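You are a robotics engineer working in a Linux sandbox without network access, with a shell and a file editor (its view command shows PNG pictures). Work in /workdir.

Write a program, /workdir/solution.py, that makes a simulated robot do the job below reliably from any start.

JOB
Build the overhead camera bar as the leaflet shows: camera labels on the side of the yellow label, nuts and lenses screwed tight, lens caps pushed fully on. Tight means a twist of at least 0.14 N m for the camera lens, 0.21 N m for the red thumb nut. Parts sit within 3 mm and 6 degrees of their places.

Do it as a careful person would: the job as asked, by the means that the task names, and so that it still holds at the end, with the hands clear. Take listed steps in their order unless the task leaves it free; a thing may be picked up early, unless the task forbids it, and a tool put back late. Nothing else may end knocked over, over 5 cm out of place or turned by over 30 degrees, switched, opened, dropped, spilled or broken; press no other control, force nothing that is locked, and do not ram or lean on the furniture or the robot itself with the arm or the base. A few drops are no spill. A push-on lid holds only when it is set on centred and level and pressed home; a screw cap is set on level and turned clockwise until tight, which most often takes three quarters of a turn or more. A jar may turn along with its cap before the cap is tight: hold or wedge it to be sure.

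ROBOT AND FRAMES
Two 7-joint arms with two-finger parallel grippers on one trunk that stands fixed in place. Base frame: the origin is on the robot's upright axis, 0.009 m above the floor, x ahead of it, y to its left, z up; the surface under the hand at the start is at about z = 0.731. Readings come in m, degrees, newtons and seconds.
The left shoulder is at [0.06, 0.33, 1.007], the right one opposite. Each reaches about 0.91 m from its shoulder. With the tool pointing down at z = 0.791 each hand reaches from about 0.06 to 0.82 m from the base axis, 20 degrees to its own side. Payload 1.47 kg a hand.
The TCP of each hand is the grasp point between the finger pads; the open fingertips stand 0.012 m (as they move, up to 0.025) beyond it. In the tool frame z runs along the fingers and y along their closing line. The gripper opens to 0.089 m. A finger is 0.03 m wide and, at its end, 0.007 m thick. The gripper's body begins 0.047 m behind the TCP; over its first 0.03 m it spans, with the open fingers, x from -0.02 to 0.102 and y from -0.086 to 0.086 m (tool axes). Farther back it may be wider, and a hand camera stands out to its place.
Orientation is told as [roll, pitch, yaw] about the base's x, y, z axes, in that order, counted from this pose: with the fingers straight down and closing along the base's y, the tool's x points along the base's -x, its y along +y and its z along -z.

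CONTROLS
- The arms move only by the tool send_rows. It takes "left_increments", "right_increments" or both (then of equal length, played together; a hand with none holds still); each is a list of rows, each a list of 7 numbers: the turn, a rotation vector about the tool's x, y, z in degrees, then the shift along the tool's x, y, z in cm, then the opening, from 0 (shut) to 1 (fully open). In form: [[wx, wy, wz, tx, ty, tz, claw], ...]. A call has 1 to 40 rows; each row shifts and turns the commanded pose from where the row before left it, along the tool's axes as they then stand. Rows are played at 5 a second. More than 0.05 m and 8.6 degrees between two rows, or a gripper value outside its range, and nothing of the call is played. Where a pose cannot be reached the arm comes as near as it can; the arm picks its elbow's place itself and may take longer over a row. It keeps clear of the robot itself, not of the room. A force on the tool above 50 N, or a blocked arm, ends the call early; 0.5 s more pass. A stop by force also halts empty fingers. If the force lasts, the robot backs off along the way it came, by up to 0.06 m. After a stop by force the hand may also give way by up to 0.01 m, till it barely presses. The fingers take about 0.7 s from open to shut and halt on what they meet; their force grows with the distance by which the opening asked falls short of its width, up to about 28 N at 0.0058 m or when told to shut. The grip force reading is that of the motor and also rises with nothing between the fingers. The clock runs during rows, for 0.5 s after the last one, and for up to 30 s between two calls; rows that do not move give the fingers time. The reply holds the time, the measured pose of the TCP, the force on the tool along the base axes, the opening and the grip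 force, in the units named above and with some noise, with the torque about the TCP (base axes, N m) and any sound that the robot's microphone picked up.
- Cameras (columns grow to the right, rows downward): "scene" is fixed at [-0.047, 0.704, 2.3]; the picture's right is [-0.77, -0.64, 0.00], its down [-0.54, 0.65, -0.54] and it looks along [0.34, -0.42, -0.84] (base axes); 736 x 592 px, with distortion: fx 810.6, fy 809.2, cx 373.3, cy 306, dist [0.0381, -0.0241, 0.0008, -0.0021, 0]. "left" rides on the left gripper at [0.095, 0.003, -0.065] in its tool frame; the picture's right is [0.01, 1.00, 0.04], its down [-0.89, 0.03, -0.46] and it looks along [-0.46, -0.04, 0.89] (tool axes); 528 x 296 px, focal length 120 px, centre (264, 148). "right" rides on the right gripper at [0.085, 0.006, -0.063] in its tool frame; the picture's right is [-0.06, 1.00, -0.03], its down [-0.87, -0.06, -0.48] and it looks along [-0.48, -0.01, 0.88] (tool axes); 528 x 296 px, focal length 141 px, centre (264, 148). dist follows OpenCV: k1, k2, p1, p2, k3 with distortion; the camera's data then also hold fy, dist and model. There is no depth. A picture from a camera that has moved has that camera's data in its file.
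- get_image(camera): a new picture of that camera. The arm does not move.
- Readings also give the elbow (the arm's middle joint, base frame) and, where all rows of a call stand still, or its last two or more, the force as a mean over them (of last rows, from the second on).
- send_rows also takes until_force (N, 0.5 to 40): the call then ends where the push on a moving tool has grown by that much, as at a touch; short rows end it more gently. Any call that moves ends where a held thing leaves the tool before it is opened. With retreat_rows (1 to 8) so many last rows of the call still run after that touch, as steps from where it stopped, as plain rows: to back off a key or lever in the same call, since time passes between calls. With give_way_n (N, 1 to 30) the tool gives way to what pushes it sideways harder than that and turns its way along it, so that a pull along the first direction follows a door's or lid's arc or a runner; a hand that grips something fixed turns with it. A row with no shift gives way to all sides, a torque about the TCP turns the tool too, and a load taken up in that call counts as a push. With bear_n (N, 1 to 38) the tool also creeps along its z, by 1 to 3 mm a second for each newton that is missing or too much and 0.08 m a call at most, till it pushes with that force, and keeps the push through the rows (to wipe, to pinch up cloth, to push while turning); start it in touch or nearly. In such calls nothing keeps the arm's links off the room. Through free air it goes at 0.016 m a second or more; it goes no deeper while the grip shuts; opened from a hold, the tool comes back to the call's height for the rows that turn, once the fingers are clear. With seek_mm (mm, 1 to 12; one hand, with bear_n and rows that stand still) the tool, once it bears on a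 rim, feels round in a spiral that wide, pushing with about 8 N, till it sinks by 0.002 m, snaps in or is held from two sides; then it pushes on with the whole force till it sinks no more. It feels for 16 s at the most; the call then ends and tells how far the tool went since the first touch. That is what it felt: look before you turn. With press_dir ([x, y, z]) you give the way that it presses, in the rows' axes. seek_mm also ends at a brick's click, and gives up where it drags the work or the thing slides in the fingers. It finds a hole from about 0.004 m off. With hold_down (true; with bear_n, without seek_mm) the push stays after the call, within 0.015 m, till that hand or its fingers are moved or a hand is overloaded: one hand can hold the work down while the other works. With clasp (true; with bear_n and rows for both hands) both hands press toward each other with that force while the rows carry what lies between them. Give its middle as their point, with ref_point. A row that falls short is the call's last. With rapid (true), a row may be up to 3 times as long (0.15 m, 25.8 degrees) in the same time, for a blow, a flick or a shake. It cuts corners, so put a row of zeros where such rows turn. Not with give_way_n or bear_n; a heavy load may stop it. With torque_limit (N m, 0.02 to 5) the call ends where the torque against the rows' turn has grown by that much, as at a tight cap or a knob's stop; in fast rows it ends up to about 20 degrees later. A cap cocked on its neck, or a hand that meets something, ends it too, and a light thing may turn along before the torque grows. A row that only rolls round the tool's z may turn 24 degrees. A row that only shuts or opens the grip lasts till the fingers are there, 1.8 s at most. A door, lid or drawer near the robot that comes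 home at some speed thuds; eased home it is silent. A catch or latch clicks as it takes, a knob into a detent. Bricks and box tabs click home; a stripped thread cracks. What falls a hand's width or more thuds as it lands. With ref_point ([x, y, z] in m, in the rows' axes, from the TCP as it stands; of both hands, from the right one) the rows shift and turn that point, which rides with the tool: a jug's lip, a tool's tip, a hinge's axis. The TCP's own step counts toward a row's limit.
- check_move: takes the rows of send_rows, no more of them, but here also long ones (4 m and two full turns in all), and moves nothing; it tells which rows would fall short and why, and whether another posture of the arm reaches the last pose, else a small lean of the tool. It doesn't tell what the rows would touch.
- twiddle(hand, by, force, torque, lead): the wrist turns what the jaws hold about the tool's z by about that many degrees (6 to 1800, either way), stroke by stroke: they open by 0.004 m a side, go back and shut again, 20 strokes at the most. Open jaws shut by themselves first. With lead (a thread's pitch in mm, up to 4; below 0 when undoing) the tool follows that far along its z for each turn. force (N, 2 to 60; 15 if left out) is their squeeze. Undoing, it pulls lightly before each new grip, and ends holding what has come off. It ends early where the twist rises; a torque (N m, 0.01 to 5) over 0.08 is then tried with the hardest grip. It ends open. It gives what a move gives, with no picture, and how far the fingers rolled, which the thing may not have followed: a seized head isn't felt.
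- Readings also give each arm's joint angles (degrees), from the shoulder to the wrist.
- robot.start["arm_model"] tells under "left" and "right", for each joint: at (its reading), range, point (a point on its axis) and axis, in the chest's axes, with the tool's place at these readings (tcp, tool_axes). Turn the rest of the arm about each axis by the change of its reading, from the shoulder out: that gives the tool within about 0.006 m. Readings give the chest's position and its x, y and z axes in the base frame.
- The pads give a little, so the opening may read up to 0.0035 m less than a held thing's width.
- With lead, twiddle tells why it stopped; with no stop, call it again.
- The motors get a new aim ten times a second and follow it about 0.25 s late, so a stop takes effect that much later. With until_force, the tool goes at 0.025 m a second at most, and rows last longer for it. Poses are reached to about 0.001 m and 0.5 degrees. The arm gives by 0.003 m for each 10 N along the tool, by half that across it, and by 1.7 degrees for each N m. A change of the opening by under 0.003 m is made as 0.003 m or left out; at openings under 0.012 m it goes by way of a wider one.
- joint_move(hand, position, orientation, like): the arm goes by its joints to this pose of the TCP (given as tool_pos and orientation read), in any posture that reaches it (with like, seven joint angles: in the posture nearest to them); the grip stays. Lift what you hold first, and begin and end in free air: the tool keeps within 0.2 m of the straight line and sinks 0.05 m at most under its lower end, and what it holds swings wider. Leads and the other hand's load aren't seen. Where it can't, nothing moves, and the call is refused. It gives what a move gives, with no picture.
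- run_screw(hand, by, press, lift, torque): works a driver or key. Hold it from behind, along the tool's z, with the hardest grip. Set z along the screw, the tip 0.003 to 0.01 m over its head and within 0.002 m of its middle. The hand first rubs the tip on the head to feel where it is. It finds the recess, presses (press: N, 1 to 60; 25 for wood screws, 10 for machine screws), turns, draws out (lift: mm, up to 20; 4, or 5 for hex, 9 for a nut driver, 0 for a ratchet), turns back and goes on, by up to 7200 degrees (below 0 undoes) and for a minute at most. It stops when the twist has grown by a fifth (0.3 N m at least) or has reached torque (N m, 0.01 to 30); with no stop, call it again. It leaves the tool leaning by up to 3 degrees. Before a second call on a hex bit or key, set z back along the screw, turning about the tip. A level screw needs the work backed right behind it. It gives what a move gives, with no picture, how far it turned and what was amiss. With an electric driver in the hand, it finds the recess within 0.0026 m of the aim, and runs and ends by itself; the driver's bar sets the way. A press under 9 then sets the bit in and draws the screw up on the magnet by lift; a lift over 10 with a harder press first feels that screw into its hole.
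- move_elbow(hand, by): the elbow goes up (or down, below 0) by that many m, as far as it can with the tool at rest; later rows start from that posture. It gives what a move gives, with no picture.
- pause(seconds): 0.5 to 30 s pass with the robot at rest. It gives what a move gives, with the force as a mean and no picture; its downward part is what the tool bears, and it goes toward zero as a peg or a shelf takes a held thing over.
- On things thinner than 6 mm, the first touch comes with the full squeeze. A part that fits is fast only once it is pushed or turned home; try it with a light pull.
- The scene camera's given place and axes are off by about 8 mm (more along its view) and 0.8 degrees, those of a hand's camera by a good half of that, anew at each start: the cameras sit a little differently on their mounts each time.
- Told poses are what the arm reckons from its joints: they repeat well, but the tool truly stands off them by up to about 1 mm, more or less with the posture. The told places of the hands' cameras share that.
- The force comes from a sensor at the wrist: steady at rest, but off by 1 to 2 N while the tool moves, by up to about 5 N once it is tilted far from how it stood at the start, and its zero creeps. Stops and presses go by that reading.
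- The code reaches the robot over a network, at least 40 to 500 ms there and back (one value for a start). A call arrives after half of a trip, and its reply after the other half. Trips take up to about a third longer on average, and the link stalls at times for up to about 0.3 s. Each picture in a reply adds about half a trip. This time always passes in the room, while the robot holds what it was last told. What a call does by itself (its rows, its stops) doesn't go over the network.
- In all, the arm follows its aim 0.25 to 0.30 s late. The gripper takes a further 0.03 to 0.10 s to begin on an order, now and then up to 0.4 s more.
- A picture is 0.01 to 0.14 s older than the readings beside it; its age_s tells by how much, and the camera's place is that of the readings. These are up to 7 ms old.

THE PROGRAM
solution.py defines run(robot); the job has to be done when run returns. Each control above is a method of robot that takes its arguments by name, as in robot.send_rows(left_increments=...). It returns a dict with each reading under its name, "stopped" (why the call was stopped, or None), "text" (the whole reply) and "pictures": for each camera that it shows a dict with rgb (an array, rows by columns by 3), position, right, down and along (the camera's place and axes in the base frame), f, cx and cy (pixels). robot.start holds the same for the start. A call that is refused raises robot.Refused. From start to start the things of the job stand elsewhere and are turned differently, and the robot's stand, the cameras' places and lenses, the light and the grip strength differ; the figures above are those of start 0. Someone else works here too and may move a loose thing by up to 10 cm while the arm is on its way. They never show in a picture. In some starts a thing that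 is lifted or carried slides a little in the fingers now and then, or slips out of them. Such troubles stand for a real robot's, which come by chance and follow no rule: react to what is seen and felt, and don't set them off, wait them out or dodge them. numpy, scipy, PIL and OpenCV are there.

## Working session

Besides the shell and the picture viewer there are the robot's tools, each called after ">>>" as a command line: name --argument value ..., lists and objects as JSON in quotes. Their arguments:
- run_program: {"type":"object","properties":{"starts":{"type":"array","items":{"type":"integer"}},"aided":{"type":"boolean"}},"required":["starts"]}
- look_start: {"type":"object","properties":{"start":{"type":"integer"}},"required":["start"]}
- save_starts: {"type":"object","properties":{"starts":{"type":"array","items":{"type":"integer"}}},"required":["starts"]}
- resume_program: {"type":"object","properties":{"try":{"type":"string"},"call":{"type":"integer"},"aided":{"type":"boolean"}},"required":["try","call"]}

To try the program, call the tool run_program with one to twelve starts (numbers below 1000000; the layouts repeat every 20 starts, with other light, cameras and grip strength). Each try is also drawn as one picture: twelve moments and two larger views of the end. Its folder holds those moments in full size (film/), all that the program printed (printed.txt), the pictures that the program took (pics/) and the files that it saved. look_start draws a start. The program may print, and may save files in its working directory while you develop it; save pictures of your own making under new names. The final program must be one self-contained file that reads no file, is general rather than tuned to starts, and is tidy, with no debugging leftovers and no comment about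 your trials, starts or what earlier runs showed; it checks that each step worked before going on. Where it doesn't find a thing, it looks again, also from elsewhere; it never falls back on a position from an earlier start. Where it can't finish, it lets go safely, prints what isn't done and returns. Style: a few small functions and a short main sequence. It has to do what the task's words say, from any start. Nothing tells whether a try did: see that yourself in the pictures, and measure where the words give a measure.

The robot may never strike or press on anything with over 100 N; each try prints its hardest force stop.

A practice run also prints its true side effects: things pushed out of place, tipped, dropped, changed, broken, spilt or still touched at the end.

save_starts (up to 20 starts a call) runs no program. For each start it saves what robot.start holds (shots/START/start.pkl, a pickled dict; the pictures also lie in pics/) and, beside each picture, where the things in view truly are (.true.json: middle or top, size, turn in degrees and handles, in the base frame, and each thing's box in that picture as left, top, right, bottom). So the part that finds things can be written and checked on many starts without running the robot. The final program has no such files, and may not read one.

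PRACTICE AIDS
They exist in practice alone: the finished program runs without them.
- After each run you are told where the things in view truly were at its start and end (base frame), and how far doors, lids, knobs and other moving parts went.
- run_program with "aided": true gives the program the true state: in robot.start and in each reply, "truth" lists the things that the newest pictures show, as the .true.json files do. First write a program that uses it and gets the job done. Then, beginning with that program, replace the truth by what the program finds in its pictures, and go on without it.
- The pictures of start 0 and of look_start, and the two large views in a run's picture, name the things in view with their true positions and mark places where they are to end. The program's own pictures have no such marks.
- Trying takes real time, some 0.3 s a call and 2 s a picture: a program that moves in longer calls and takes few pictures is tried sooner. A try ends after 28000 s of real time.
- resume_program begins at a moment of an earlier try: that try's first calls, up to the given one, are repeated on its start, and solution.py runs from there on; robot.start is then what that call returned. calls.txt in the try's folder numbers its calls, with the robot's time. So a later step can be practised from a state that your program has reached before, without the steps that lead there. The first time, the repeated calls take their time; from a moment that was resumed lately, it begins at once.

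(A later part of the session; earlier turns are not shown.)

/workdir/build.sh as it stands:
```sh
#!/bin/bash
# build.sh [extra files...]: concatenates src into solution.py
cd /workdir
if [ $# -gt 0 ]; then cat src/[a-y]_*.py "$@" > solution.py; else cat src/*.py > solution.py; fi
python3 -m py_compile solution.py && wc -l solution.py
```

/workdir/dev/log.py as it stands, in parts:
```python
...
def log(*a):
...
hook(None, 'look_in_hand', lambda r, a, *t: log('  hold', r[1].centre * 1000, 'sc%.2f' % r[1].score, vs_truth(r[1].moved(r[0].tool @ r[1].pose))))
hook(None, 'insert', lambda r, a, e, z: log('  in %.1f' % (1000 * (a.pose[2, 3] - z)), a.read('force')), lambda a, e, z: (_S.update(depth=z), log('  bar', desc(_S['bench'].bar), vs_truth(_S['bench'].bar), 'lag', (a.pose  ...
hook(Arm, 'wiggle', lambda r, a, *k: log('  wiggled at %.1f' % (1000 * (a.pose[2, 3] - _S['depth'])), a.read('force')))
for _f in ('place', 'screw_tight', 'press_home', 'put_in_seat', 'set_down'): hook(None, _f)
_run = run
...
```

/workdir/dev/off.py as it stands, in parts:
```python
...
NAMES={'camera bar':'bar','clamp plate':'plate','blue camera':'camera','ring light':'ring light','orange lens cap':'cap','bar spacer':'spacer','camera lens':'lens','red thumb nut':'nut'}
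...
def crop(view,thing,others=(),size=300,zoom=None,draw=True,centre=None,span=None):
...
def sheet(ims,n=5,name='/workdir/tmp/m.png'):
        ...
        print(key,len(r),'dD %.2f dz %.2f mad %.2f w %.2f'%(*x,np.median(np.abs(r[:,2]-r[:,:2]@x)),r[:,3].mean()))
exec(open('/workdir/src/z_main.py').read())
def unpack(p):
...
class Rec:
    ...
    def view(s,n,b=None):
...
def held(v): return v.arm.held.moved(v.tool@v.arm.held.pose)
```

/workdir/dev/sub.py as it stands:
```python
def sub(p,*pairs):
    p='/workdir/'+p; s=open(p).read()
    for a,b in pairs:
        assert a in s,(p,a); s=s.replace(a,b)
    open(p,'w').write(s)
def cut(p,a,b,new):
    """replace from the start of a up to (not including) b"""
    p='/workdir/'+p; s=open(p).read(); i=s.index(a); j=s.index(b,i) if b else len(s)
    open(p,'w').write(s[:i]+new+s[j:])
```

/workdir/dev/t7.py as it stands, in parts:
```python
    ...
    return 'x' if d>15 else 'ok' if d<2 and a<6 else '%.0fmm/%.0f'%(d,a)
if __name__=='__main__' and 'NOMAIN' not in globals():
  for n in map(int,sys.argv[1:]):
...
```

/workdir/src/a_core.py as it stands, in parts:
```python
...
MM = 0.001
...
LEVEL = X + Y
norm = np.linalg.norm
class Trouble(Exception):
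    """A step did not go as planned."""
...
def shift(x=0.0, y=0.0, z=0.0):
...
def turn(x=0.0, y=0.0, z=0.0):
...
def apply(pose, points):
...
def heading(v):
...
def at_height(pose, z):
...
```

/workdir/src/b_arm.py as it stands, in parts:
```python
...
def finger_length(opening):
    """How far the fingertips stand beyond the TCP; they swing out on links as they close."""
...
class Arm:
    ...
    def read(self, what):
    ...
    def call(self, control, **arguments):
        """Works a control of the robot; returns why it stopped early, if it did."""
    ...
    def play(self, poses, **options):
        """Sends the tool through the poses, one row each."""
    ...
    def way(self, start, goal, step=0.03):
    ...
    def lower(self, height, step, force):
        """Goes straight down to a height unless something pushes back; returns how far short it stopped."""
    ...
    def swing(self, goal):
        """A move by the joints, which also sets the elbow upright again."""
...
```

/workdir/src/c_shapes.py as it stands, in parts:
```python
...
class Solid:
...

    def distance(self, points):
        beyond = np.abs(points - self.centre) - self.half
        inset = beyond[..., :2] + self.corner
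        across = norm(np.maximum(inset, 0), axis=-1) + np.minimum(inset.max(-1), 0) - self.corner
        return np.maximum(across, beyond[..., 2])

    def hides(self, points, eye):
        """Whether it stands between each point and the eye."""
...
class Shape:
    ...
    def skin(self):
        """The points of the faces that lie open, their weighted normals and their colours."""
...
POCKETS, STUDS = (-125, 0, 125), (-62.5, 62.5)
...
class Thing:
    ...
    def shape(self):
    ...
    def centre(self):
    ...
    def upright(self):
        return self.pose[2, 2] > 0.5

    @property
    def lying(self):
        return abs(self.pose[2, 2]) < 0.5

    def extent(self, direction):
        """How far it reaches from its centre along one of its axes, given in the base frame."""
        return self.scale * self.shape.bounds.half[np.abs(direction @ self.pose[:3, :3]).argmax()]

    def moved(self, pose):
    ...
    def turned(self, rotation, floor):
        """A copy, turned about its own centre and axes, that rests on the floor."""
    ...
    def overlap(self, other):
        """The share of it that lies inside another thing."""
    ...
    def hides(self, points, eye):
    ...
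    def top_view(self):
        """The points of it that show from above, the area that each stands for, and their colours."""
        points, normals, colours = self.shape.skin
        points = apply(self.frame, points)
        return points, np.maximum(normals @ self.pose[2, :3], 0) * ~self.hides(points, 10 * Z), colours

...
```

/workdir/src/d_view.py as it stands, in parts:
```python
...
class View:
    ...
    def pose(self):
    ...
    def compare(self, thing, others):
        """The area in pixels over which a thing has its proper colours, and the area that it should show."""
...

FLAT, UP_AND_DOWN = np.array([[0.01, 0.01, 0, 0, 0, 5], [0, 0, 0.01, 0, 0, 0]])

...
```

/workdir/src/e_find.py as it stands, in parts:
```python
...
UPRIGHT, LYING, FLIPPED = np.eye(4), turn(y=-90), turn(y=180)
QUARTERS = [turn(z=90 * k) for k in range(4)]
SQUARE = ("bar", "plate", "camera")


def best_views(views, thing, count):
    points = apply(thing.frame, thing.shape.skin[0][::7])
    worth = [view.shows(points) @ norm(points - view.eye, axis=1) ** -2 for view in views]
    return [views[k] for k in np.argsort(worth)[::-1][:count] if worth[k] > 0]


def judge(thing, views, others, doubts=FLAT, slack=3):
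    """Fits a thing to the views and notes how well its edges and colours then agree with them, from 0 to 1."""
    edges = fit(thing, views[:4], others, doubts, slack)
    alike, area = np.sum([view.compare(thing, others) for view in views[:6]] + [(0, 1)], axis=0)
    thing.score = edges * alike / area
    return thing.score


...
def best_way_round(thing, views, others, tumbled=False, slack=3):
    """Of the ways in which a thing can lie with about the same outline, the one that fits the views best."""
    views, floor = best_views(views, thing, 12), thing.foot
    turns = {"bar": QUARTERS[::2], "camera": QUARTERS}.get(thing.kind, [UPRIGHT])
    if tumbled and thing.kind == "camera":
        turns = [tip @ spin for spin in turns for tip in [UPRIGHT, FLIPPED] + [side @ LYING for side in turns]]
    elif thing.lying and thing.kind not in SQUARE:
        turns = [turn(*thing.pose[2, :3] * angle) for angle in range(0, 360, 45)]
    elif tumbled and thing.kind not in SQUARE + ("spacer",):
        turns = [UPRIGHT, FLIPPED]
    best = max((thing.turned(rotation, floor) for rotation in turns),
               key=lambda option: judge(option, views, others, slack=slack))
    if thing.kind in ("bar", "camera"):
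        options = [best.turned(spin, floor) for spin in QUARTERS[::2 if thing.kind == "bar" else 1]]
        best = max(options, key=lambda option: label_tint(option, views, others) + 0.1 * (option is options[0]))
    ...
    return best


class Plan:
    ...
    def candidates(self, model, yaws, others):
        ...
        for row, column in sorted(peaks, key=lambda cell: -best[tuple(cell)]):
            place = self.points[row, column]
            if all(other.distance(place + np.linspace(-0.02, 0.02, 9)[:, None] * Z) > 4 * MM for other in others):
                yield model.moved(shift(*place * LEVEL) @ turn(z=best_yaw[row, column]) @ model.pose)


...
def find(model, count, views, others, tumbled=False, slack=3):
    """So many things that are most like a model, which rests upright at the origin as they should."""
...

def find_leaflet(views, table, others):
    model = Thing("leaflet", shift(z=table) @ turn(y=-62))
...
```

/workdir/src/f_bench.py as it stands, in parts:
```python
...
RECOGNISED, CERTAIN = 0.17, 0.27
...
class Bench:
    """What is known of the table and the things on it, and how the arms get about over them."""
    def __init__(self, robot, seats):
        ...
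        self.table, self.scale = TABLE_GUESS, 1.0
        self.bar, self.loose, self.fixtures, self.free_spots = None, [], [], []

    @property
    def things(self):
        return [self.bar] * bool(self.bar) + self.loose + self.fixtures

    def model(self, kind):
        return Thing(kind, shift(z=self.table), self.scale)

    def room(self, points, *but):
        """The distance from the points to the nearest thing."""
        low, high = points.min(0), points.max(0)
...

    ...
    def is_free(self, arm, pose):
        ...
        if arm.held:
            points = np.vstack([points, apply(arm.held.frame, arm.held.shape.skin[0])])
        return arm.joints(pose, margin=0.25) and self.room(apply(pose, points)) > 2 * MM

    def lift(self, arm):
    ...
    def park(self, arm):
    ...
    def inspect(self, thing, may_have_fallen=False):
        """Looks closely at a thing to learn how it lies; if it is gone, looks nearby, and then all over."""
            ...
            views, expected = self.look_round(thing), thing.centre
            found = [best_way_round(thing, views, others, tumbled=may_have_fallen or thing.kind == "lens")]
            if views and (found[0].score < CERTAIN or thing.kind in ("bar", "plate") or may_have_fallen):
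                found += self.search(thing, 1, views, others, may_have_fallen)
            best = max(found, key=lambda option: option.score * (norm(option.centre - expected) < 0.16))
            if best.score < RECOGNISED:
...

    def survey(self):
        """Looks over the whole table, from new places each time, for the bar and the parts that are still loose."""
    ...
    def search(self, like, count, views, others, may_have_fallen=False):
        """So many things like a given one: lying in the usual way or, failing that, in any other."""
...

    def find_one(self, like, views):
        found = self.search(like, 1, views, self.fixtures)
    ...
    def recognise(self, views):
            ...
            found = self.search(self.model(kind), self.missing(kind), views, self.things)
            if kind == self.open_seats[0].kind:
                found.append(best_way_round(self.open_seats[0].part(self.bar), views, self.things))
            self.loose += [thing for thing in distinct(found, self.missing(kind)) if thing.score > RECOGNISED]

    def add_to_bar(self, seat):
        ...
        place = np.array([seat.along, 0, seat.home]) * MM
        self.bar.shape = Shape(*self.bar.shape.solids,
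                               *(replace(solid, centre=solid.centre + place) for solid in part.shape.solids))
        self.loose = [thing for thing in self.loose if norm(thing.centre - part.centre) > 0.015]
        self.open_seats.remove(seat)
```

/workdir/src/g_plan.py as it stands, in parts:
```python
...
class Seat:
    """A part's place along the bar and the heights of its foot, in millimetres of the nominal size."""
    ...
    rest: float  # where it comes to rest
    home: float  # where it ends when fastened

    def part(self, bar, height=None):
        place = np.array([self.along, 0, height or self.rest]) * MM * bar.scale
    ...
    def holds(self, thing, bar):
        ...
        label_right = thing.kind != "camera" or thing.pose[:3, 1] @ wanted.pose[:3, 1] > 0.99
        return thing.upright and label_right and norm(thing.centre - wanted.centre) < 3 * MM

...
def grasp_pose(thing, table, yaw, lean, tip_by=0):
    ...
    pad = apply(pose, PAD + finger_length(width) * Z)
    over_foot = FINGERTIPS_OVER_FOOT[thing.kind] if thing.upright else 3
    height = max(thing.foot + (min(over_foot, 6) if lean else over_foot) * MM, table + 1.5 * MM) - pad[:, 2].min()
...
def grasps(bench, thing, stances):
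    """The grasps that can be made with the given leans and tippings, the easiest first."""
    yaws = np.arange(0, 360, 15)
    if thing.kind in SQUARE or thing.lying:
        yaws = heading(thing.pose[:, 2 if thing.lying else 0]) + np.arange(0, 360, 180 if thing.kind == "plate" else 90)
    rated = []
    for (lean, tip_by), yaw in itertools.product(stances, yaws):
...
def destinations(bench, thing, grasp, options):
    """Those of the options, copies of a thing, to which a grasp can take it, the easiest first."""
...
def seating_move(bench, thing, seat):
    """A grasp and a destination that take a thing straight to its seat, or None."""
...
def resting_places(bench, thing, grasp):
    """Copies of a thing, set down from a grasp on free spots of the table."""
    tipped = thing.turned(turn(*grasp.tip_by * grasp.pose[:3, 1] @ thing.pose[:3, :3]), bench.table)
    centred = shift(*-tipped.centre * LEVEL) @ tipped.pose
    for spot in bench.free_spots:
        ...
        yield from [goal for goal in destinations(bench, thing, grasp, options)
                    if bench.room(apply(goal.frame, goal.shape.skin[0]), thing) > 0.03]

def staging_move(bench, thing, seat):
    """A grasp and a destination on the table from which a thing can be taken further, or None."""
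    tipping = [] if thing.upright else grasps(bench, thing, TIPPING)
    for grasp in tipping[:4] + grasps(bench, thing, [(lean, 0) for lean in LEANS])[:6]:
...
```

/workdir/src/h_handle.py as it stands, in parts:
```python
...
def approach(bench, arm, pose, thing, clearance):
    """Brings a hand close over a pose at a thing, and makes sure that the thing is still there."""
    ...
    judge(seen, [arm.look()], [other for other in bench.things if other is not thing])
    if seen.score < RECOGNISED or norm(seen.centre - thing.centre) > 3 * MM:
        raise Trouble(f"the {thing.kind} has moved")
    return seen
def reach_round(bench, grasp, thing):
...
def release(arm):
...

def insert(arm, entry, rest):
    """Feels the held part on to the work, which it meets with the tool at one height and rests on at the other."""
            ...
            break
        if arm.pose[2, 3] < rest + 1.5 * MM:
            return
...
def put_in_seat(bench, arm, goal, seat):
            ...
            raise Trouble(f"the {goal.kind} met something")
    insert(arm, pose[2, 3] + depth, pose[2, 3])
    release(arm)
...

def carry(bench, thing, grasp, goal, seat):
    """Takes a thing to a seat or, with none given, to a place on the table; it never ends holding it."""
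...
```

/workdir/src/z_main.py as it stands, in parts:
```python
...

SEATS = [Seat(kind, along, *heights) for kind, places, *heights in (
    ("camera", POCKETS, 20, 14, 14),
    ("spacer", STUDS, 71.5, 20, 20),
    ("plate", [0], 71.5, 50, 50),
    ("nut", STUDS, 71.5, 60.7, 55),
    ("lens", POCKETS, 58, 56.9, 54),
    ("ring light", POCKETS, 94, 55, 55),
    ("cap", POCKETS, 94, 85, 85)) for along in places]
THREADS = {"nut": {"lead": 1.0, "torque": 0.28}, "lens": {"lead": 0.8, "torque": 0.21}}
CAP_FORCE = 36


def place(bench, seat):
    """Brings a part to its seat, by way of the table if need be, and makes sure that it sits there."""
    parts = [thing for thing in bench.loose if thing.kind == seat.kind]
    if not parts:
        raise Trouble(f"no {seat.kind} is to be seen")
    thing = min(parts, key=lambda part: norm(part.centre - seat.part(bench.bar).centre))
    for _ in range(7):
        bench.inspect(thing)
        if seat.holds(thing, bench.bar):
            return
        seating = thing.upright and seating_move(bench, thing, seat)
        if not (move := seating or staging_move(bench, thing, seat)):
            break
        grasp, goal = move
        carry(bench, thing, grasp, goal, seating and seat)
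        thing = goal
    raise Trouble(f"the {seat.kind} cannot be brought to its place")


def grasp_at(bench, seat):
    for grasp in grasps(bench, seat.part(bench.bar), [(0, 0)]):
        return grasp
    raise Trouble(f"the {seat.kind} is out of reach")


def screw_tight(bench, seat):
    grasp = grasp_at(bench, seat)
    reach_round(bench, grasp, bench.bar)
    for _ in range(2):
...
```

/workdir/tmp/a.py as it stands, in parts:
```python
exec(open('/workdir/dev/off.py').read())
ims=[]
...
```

View /workdir/tmp/m.png

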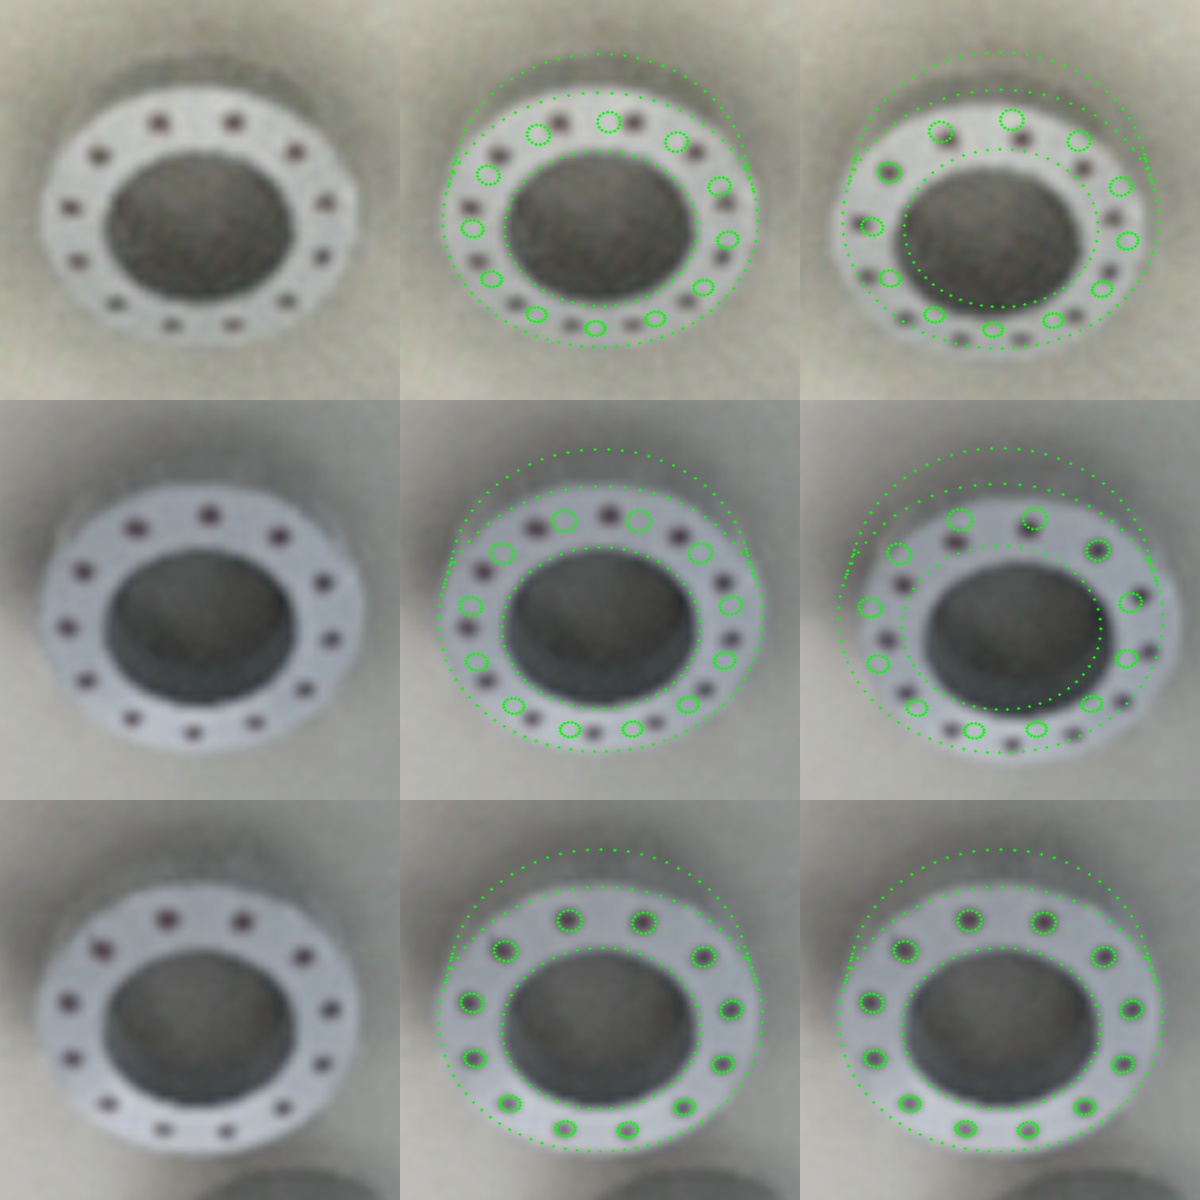

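```bash
cd /workdir && cat > tmp/p.py <<'E'
exec(open('/workdir/dev/sub.py').read())
sub('src/c_shapes.py',('''    def extent(self, direction):''','''    @property
    def askew(self):
        return np.abs(self.pose[2, :3]).max() < 0.99999

    @property
    def points(self):
        return apply(self.frame, self.shape.skin[0])

    def extent(self, direction):'''),
('''    def distance(self, points):
        """How near''','''    def levelled(self):
        up = self.pose[2, :3]
        rotation, _ = Rotation.align_vectors(up, up * (np.abs(up) == np.abs(up).max()))
        return self.turned(turn(*rotation.as_rotvec(degrees=True)), self.foot)

    def distance(self, points):
        """How near'''),
('''        points, normals, colours = self.shape.skin
        points = apply(self.frame, points)
        return points, np.maximum(normals @ self.pose[2, :3], 0) * ~self.hides(points, 10 * Z), colours''',
'''        _, normals, colours = self.shape.skin
        return self.points, np.maximum(normals @ self.pose[2, :3], 0) * ~self.hides(self.points, 10 * Z), colours'''))
sub('src/d_view.py',("FLAT, UP_AND_DOWN = np.array([[0.01, 0.01, 0, 0, 0, 5], [0, 0, 0.01, 0, 0, 0]])",
"FLAT, UP_AND_DOWN, FREE = np.array([[0.01, 0.01, 0, 0, 0, 5], [0, 0, 0.01, 0, 0, 0], [0.01] * 3 + [5] * 3])"))
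sub('src/e_find.py',("    points = apply(thing.frame, thing.shape.skin[0][::7])","    points = thing.points[::7]"),
('''SQUARE = ("bar", "plate", "camera")
''','''SQUARE = ("bar", "plate", "camera")
SPINS = {"bar": QUARTERS[::2], "camera": QUARTERS, "ring light": [turn(z=yaw) for yaw in (0, 10, 20)]}
'''),
('''{"bar": QUARTERS[::2], "camera": QUARTERS}.get(thing.kind, [UPRIGHT])''','SPINS.get(thing.kind, [UPRIGHT])'),
("        turns = [UPRIGHT, FLIPPED]\n","        turns = [tip @ spin for spin in turns for tip in (UPRIGHT, FLIPPED)]\n"),
('QUARTERS[::2 if thing.kind == "bar" else 1]','SPINS[thing.kind]'),
('''            place = self.points[row, column]
            if all(other.distance(place + np.linspace(-0.02, 0.02, 9)[:, None] * Z) > 4 * MM for other in others):
                yield model.moved(shift(*place * LEVEL) @ turn(z=best_yaw[row, column]) @ model.pose)
''','''            plumb = self.points[row, column] + np.linspace(-0.02, 0.02, 9)[:, None] * Z
            guess = model.moved(shift(*plumb[0] * LEVEL) @ turn(z=best_yaw[row, column]) @ model.pose)
            if all(guess.overlap(other) < 0.2 if other.kind == "bar" else other.distance(plumb) > 4 * MM
                   for other in others):
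                yield guess
'''),
('''def find_leaflet''','''def settle(thing, views, others):
    """A thing fitted at any height and slant, and then set level if it nearly is."""
    for slack in (3, 0):
        judge(thing, best_views(views, thing, 6), others, FREE, slack)
    level = thing.levelled()
    if np.abs(level.points - thing.points)[:, 2].max() < 1.5 * MM:
        thing.pose = level.pose
    return thing


def find_leaflet'''))
sub('src/f_bench.py',("apply(arm.held.frame, arm.held.shape.skin[0])","arm.held.points"),
('''        self.bar, self.loose, self.fixtures, self.free_spots = None, [], [], []
''','''        self.bar, self.loose, self.fixtures, self.free_spots = None, [], [], []
        self.last_alarm = np.zeros(3)
'''),
('''                found += self.search(thing, 1, views, others, may_have_fallen)
''','''                found += self.search(thing, 1, views, others, may_have_fallen) + self.search_bar(thing.kind, views)
'''),
('''    def find_one(self''','''    def search_bar(self, kind, views):
        """What looks like the part that is due and lies on the bar, in its seat or in any other way."""
        seat, others = self.open_seats[0], [self.bar]
        if kind != seat.kind:
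            return []
        found = [best_way_round(seat.part(self.bar, height), views, others) for height in (seat.rest, seat.entry)]
        for height in {20, 55, seat.entry}:
            model = Thing(kind, shift(z=seat.part(self.bar, height).foot), self.scale)
            found += find(model, 2, best_views(views, self.bar, 8), self.things_but(kind), tumbled=True)
        found = [settle(thing, views, others) for thing in found]
        return [thing for thing in found if self.bar.distance(thing.points) < 3 * MM and thing.overlap(self.bar) < 0.2]

    def find_one(self'''),
('''            if kind == self.open_seats[0].kind:
                found.append(best_way_round(self.open_seats[0].part(self.bar), views, self.things))
''','''            found += self.search_bar(kind, views)
'''),
("self.things_but(kind), tumbled","others, tumbled"),
("seat, others = self.open_seats[0], [self.bar]\n","seat, others = self.open_seats[0], [thing for thing in self.things if thing.kind != kind]\n"),
('''        self.bar.shape = Shape(*self.bar.shape.solids,
                               *(replace(solid, centre=solid.centre + place) for solid in part.shape.solids))
''','''        self.bar.shape = Shape(*self.bar.shape.solids, *(replace(solid, centre=solid.centre + place)
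                                                         for solid in part.shape.solids if solid.half.max() > 2 * MM))
'''))
sub('src/g_plan.py',('''    home: float  # where it ends when fastened
''','''    home: float  # where it ends when fastened
    play: float = 3.5  # how much higher it may be felt to rest
'''),
('''        return thing.upright and label_right and norm(thing.centre - wanted.centre) < 3 * MM''',
'''        return thing.upright and label_right and norm((thing.centre - wanted.centre) * [1, 1, 1.5]) < 3 * MM'''),
('''    if thing.kind in SQUARE or thing.lying:
        yaws = heading(thing.pose[:, 2 if thing.lying else 0]) + np.arange(0, 360, 180 if thing.kind == "plate" else 90)
''','''    if thing.kind == "plate":
        yaws = heading(thing.pose[:, 0]) + yaws[::12]
    elif thing.kind == "camera" or thing.lying or thing.askew:
        axes = thing.pose[:3, :3].T
        across = axes[np.abs(axes[:, 2]).argmin()] if thing.kind == "camera" else np.cross(Z, axes[2])
        yaws = heading(across) + 90 + yaws[::12 if thing.askew else 6]
'''),
("    tipped = thing.turned(turn(*grasp.tip_by * grasp.pose[:3, 1] @ thing.pose[:3, :3]), bench.table)\n",
'''    tipped = thing.turned(turn(*grasp.tip_by * grasp.pose[:3, 1] @ thing.pose[:3, :3]), bench.table).levelled()
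    if thing.kind == "plate":
        on_rest = [thing.moved(bench.fixtures[-1].pose @ spin) for spin in QUARTERS[::2]]
        yield from destinations(bench, thing, grasp, on_rest)
'''),
("apply(goal.frame, goal.shape.skin[0])","goal.points"),
("    tipping = [] if thing.upright else grasps","    tipping = [] if thing.levelled().upright else grasps"))
sub('src/c_shapes.py',("        return self.pose[2, 2] > 0.5\n","        return self.pose[2, 2] > 0.5 and not self.askew\n"),
("abs(self.pose[2, 2]) < 0.5","abs(self.pose[2, 2]) < 0.7"))
sub('src/g_plan.py',("FINGERTIPS_OVER_FOOT[thing.kind] if thing.upright else 3","FINGERTIPS_OVER_FOOT[thing.kind] if thing.pose[2, 2] > 0.7 else 3"))
sub('src/h_handle.py',('''    if seen.score < RECOGNISED or norm(seen.centre - thing.centre) > 3 * MM:
        raise''','''    looked_again = norm(thing.centre - bench.last_alarm) < 1.5 * MM
    if (seen.score < RECOGNISED or norm(seen.centre - thing.centre) > 3 * MM) and not looked_again:
        bench.last_alarm = thing.centre
        raise'''),
("def insert(arm, entry, rest):","def insert(arm, entry, rest, play):"),
("rest + 1.5 * MM","rest + play"),
("insert(arm, pose[2, 3] + depth, pose[2, 3])","insert(arm, pose[2, 3] + depth, pose[2, 3], seat.play * MM)"),
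("def carry(bench, thing, grasp, goal, seat):","def carry(bench, thing, grasp, goal, seat=None):"))
cut('src/z_main.py','SEATS =',None,'''SEATS = [Seat(kind, along, *heights) for kind, places, *heights in (
    ("camera", POCKETS, 20, 14, 14, 1.7),
    ("spacer", STUDS, 71.5, 20, 20),
    ("plate", [0], 71.5, 50, 50),
    ("nut", STUDS, 71.5, 60.7, 55),
    ("lens", POCKETS, 58, 56.9, 54),
    ("ring light", POCKETS, 94, 55, 55),
    ("cap", POCKETS, 94, 85, 85)) for along in places]
THREADS = {"nut": (1.0, 0.28), "lens": (0.8, 0.21)}  # lead in mm, torque in N m
CAP_FORCE = 36


def place(bench, seat):
    """Brings a part to its seat, by way of the table if need be, and makes sure that it sits there."""
    parts = [thing for thing in bench.loose if thing.kind == seat.kind]
    thing = min(parts, key=lambda part: norm(part.centre - seat.part(bench.bar).centre), default=None)
    for _ in range(7 if thing else 0):
        bench.inspect(thing)
        if seat.holds(thing, bench.bar):
            return thing
        seating = thing.upright and seating_move(bench, thing, seat)
        if not (move := seating or staging_move(bench, thing, seat)):
            break
        grasp, goal = move
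        carry(bench, thing, grasp, goal, seating and seat)
        thing = goal
    bench.survey()
    raise Trouble(f"no {seat.kind} can be brought to its place")


def grasp_at(bench, part):
    for grasp in grasps(bench, part, [(0, 0)]):
        return grasp
    raise Trouble(f"the {part.kind} is out of reach")


def screw_tight(bench, seat, part):
    """Screws a part down; tells whether it came tight after about the turns that its thread has."""
    grasp, (lead, torque) = grasp_at(bench, part), THREADS[seat.kind]
    arm, thread = grasp.arm, 360 * (seat.rest - seat.home) / lead
    reach_round(bench, grasp, bench.bar)
    rolled, stopped = 0, None
    while not stopped and rolled < 2 * thread:
        stopped = arm.call("twiddle", hand=arm.name, by=1440, lead=lead, torque=torque)
        rolled += arm.reply["fingers rolled"]
    tight = "torque asked for" in (stopped or "") and rolled > thread / 2
    for _ in range(0 if tight or not stopped else int(rolled / 900) + 1):
        if arm.call("twiddle", hand=arm.name, by=-1080, lead=-lead, torque=2 * torque):
            release(arm)
            break
    bench.lift(arm)
    arm.swing(at_height(grasp.pose, arm.aim[2, 3]))
    return tight


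def press_home(bench, cap):
    """Presses a cap down with the shut fingers; tells whether it is fully on."""
    grasp = grasp_at(bench, cap)
    arm, on_top = grasp.arm, cap.centre[2] + cap.extent(Z) + finger_length(0)
    arm.claw = 0.0
    approach(bench, arm, at_height(grasp.pose, on_top), bench.bar, 0.012)
    arm.lower(on_top - 3 * MM, MM, 3)
    arm.play([arm.aim] * 15, bear_n=CAP_FORCE)
    return abs(arm.pose[2, 3] - on_top) < 2.5 * MM


def mount(bench, seat):
    """Puts a part in its seat and fastens it; one that won't fasten is taken off again."""
    part, fast = place(bench, seat), True
    if seat.kind in THREADS:
        fast = screw_tight(bench, seat, part)
    elif seat.kind == "cap":
        fast = press_home(bench, part)
    if not fast:
        if move := staging_move(bench, part, seat):
            carry(bench, part, *move)
        raise Trouble(f"the {seat.kind} does not come tight")
    bench.add_to_bar(seat)


def insist(bench, step, *arguments):
    """Does a step; after any trouble it looks at the bar afresh and tries again."""
    for _ in range(7):
        try:
            return step(bench, *arguments)
        except Trouble as trouble:
            print(f"{trouble}; trying again")
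        with contextlib.suppress(Trouble):
            if bench.bar:
                bench.inspect(bench.bar)
    return step(bench, *arguments)


def run(robot):
    bench = Bench(robot, SEATS)
    try:
        insist(bench, Bench.survey)
        insist(bench, Bench.inspect, bench.bar)
        for seat in SEATS:
            insist(bench, mount, seat)
    except Trouble as trouble:
        print(f"stopped: {trouble}")
        print("not done:", ", ".join(seat.kind for seat in bench.open_seats))
    for arm in bench.arms:
        with contextlib.suppress(Trouble):
            bench.park(arm)
''')
sub('dev/log.py',("lambda r, a, e, z: log('  in","lambda r, a, e, z, p: log('  in"),("lambda a, e, z: (_S","lambda a, e, z, p: (_S"),
("for _f in ('place', ","for _f in ('mount', 'place', "))
E
python3 tmp/p.py; ./build.sh src/z_main.py dev/log.py;  dev/par.sh dev/t15.py $(seq 0 19) 2>&1 | grep -E "TROUBLE|NOPLAN|v0|Error" | cut -c1-260
cat > dev/t16.py <<'E'
# replay an inspect from recorded views: RUN last_pic kind fallen
exec(open('/workdir/dev/off.py').read())
def replay(run,ns,kind,fallen=True):
    r=Rec(run); b=r.bench(ns[0]); vs=[r.view(n,b) for n in ns]; eye=np.mean([v.eye for v in vs],0)
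    t=min([t for t in b.loose if t.kind==kind],key=lambda t:norm(t.centre-eye)); oth=[o for o in b.things if o is not t]; t0=time.time()
    found=[best_way_round(t,vs,oth,tumbled=fallen or kind=='lens')]+b.search(t,1,vs,oth,fallen)+b.search_bar(kind,vs)
    print(run,ns,'%.1fs'%(time.time()-t0),'truth',[(u['centre'],u['yaw'],u['tilt']) for u in r.raw[ns[-1]]['truth'] if NAMES.get(u['name'])==kind and norm(u['centre']-t.centre)<.16])
    for f in found: print('   %.2f'%f.score,f.centre,'tilt %.0f yaw %.0f'%(np.degrees(np.arccos(np.clip(f.pose[2,2],-1,1))),heading(f.pose[:,0])),'ov %.2f'%f.overlap(b.bar),b.open_seats[0].holds(f,b.bar))
    best=max(found,key=lambda f:f.score*(norm(f.centre-t.centre)<.16))
    return [crop(v,best,oth,size=250,draw=d) for v in vs[:3] for d in (0,1)]
if __name__=='__main__':
    ims=[]
    for a in sys.argv[1:]:
        run,n0,n1,kind=a.split(','); ims+=replay(run,list(range(int(n0),int(n1)+1)),kind)
    sheet(ims,6)
E
python3 dev/t16.py 023_start102,61,63,camera 023_start101,155,157,plate 024_start102,188,190,lens "024_start104,216,218,ring light" "024_start104,213,215,ring light"
```

```text
1428 solution.py
023_start102 [61, 62, 63] 8.0s truth [([0.613, 0.204, 0.772], -90.0, 0)]
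   0.27 [0.6121 0.2052 0.7571] tilt 180 yaw 90 ov 0.39 False
   0.05 [0.4421 0.3327 0.7571] tilt 0 yaw 42 ov 0.00 False
   0.55 [0.6124 0.2041 0.7712] tilt 0 yaw -90 ov 0.00 True
   0.55 [0.6124 0.2041 0.7712] tilt 0 yaw -90 ov 0.00 True
   0.55 [0.6124 0.2041 0.7712] tilt 0 yaw -90 ov 0.00 True
   0.06 [0.5981 0.1701 0.8107] tilt 90 yaw -10 ov 0.00 False
023_start101 [155, 156, 157] 8.4s truth [([0.733, 0.072, 0.758], 95.0, 0)]
   0.65 [0.7327 0.072  0.7574] tilt 0 yaw 94 ov 0.00 False
   0.65 [0.7327 0.072  0.7574] tilt 0 yaw 94 ov 0.00 False
   0.12 [0.4641 0.062  0.7908] tilt 7 yaw 89 ov 0.13 False
   0.05 [0.4611 0.0619 0.8069] tilt 1 yaw 91 ov 0.00 False
   0.17 [0.4954 0.0557 0.7904] tilt 12 yaw 92 ov 0.04 False
   0.10 [0.4909 0.0187 0.7928] tilt 3 yaw 89 ov 0.03 False
024_start102 [188, 189, 190] 10.1s truth [([0.445, 0.003, 0.756], -126.0, 0)]
   0.42 [0.4444 0.0031 0.7552] tilt 0 yaw 159 ov 0.00 False
   0.42 [0.4444 0.0031 0.7552] tilt 0 yaw 31 ov 0.00 False
   0.18 [ 0.6009 -0.0583  0.8101] tilt 5 yaw -84 ov 0.01 False
   0.17 [ 0.6006 -0.0585  0.8153] tilt 5 yaw -95 ov 0.00 False
   0.18 [ 0.5989 -0.0592  0.8106] tilt 90 yaw -52 ov 0.00 False
   0.14 [ 0.6062 -0.025   0.8124] tilt 84 yaw 151 ov 0.00 False
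   0.28 [ 0.6104 -0.0236  0.7732] tilt 84 yaw -169 ov 0.14 False
   0.19 [ 0.6014 -0.063   0.8107] tilt 81 yaw -3 ov 0.00 False
   0.16 [ 0.6037 -0.0481  0.8069] tilt 96 yaw -120 ov 0.02 False
024_start104 [216, 217, 218] 7.2s truth [([0.534, -0.287, 0.756], -32.0, 0)]
   0.60 [ 0.5345 -0.2868  0.756 ] tilt 180 yaw -101 ov 0.00 False
   0.60 [ 0.5345 -0.2868  0.756 ] tilt 180 yaw -104 ov 0.00 False
   0.09 [ 0.5886 -0.0992  0.8123] tilt 5 yaw -73 ov 0.16 False
   0.09 [ 0.5744 -0.0702  0.8464] tilt 0 yaw -76 ov 0.10 False
024_start104 [213, 214, 215] 10.1s truth [([0.542, 0.163, 0.811], 98.0, 0), ([0.561, 0.039, 0.811], -37.0, 0)]
   0.53 [0.5613 0.0391 0.8111] tilt 180 yaw -22 ov 0.00 False
   0.19 [0.576  0.1723 0.7761] tilt 90 yaw 1 ov 0.05 False
   0.56 [0.5612 0.039  0.812 ] tilt 0 yaw -67 ov 0.00 True
   0.08 [0.5643 0.0404 0.8484] tilt 3 yaw -82 ov 0.03 False
   0.36 [0.5754 0.186  0.7876] tilt 88 yaw -62 ov 0.00 False
   0.12 [0.5457 0.1746 0.8529] tilt 166 yaw -112 ov 0.00 False
   0.57 [0.5613 0.039  0.8121] tilt 180 yaw -141 ov 0.01 False
```

View /workdir/tmp/m.png

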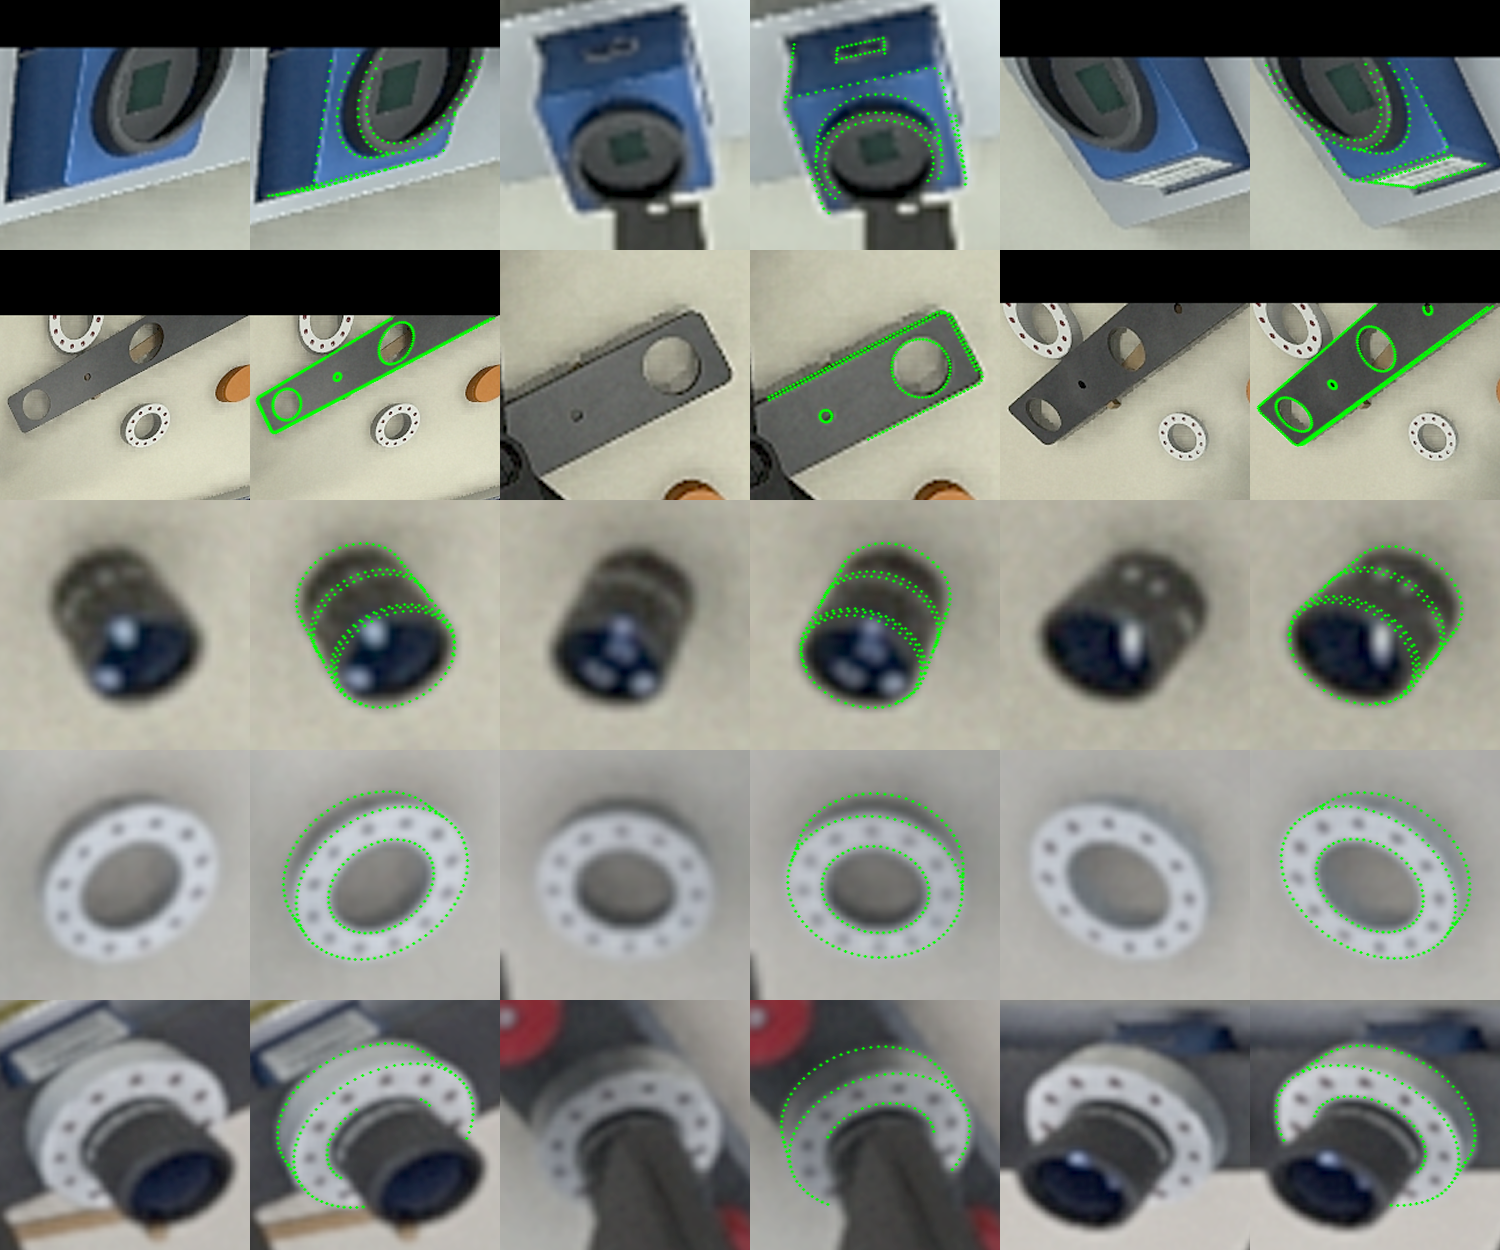

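```bash
cd /workdir && cat > tmp/p.py <<'E'
exec(open('/workdir/dev/sub.py').read())
sub('src/e_find.py',('''    thing.score = edges * alike / area
''','''    thing.score = edges * alike / area * (UNDERSIDE_WEIGHTS.get(thing.kind, 0.9) if thing.pose[2, 2] < -0.7 else 1)
'''),('''

def best_views''','''UNDERSIDE_WEIGHTS = {"ring light": 0.7, "cap": 1.2}  # a plain face is easier to fit than one with more edges


def best_views'''))
sub('src/f_bench.py',('''        found = [settle(thing, views, others) for thing in found]
''','''        for thing in found:
            settle(thing, best_views(views, thing, 6), others)
'''))
cut('src/e_find.py','def settle','def find_leaflet','''def settle(thing, views, others):
    """Fits a thing at any height and slant; the more of it is hidden, the less its score counts."""
    for slack in (3, 0):
        judge(thing, views, others, FREE, slack)
    shown, whole = (sum(view.compare(thing, screens)[1] for view in views) for screens in (others, []))
    thing.score *= shown / (whole + 1)
    level = thing.levelled()
    if np.abs(level.points - thing.points)[:, 2].max() < 1.5 * MM:
        thing.pose = level.pose


''')
E
python3 tmp/p.py; ./build.sh src/z_main.py dev/log.py; python3 dev/t16.py 024_start102,188,190,lens "024_start104,213,215,ring light"
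```

```text
1431 solution.py
024_start102 [188, 189, 190] 10.1s truth [([0.445, 0.003, 0.756], -126.0, 0)]
   0.42 [0.4444 0.0031 0.7552] tilt 0 yaw 159 ov 0.00 False
   0.42 [0.4444 0.0031 0.7552] tilt 0 yaw 31 ov 0.00 False
   0.18 [ 0.6009 -0.0583  0.8101] tilt 5 yaw -84 ov 0.01 False
   0.17 [ 0.6006 -0.0585  0.8153] tilt 5 yaw -95 ov 0.00 False
   0.18 [ 0.5989 -0.0592  0.8106] tilt 90 yaw -52 ov 0.00 False
   0.14 [ 0.6062 -0.025   0.8124] tilt 84 yaw 151 ov 0.00 False
   0.05 [ 0.6104 -0.0236  0.7732] tilt 84 yaw -169 ov 0.14 False
   0.19 [ 0.6014 -0.063   0.8107] tilt 81 yaw -3 ov 0.00 False
   0.15 [ 0.6037 -0.0481  0.8069] tilt 96 yaw -120 ov 0.02 False
024_start104 [213, 214, 215] 9.3s truth [([0.542, 0.163, 0.811], 98.0, 0), ([0.561, 0.039, 0.811], -37.0, 0)]
   0.50 [0.5612 0.0392 0.8111] tilt 0 yaw 172 ov 0.00 True
   0.19 [0.576  0.1723 0.7761] tilt 90 yaw 1 ov 0.05 False
   0.49 [0.5612 0.039  0.812 ] tilt 0 yaw -67 ov 0.00 True
   0.08 [0.5643 0.0404 0.8484] tilt 3 yaw -82 ov 0.03 False
   0.27 [0.5754 0.186  0.7876] tilt 88 yaw -62 ov 0.00 False
   0.11 [0.5357 0.0295 0.848 ] tilt 0 yaw 79 ov 0.06 False
   0.49 [0.5612 0.039  0.812 ] tilt 0 yaw 53 ov 0.00 True
```

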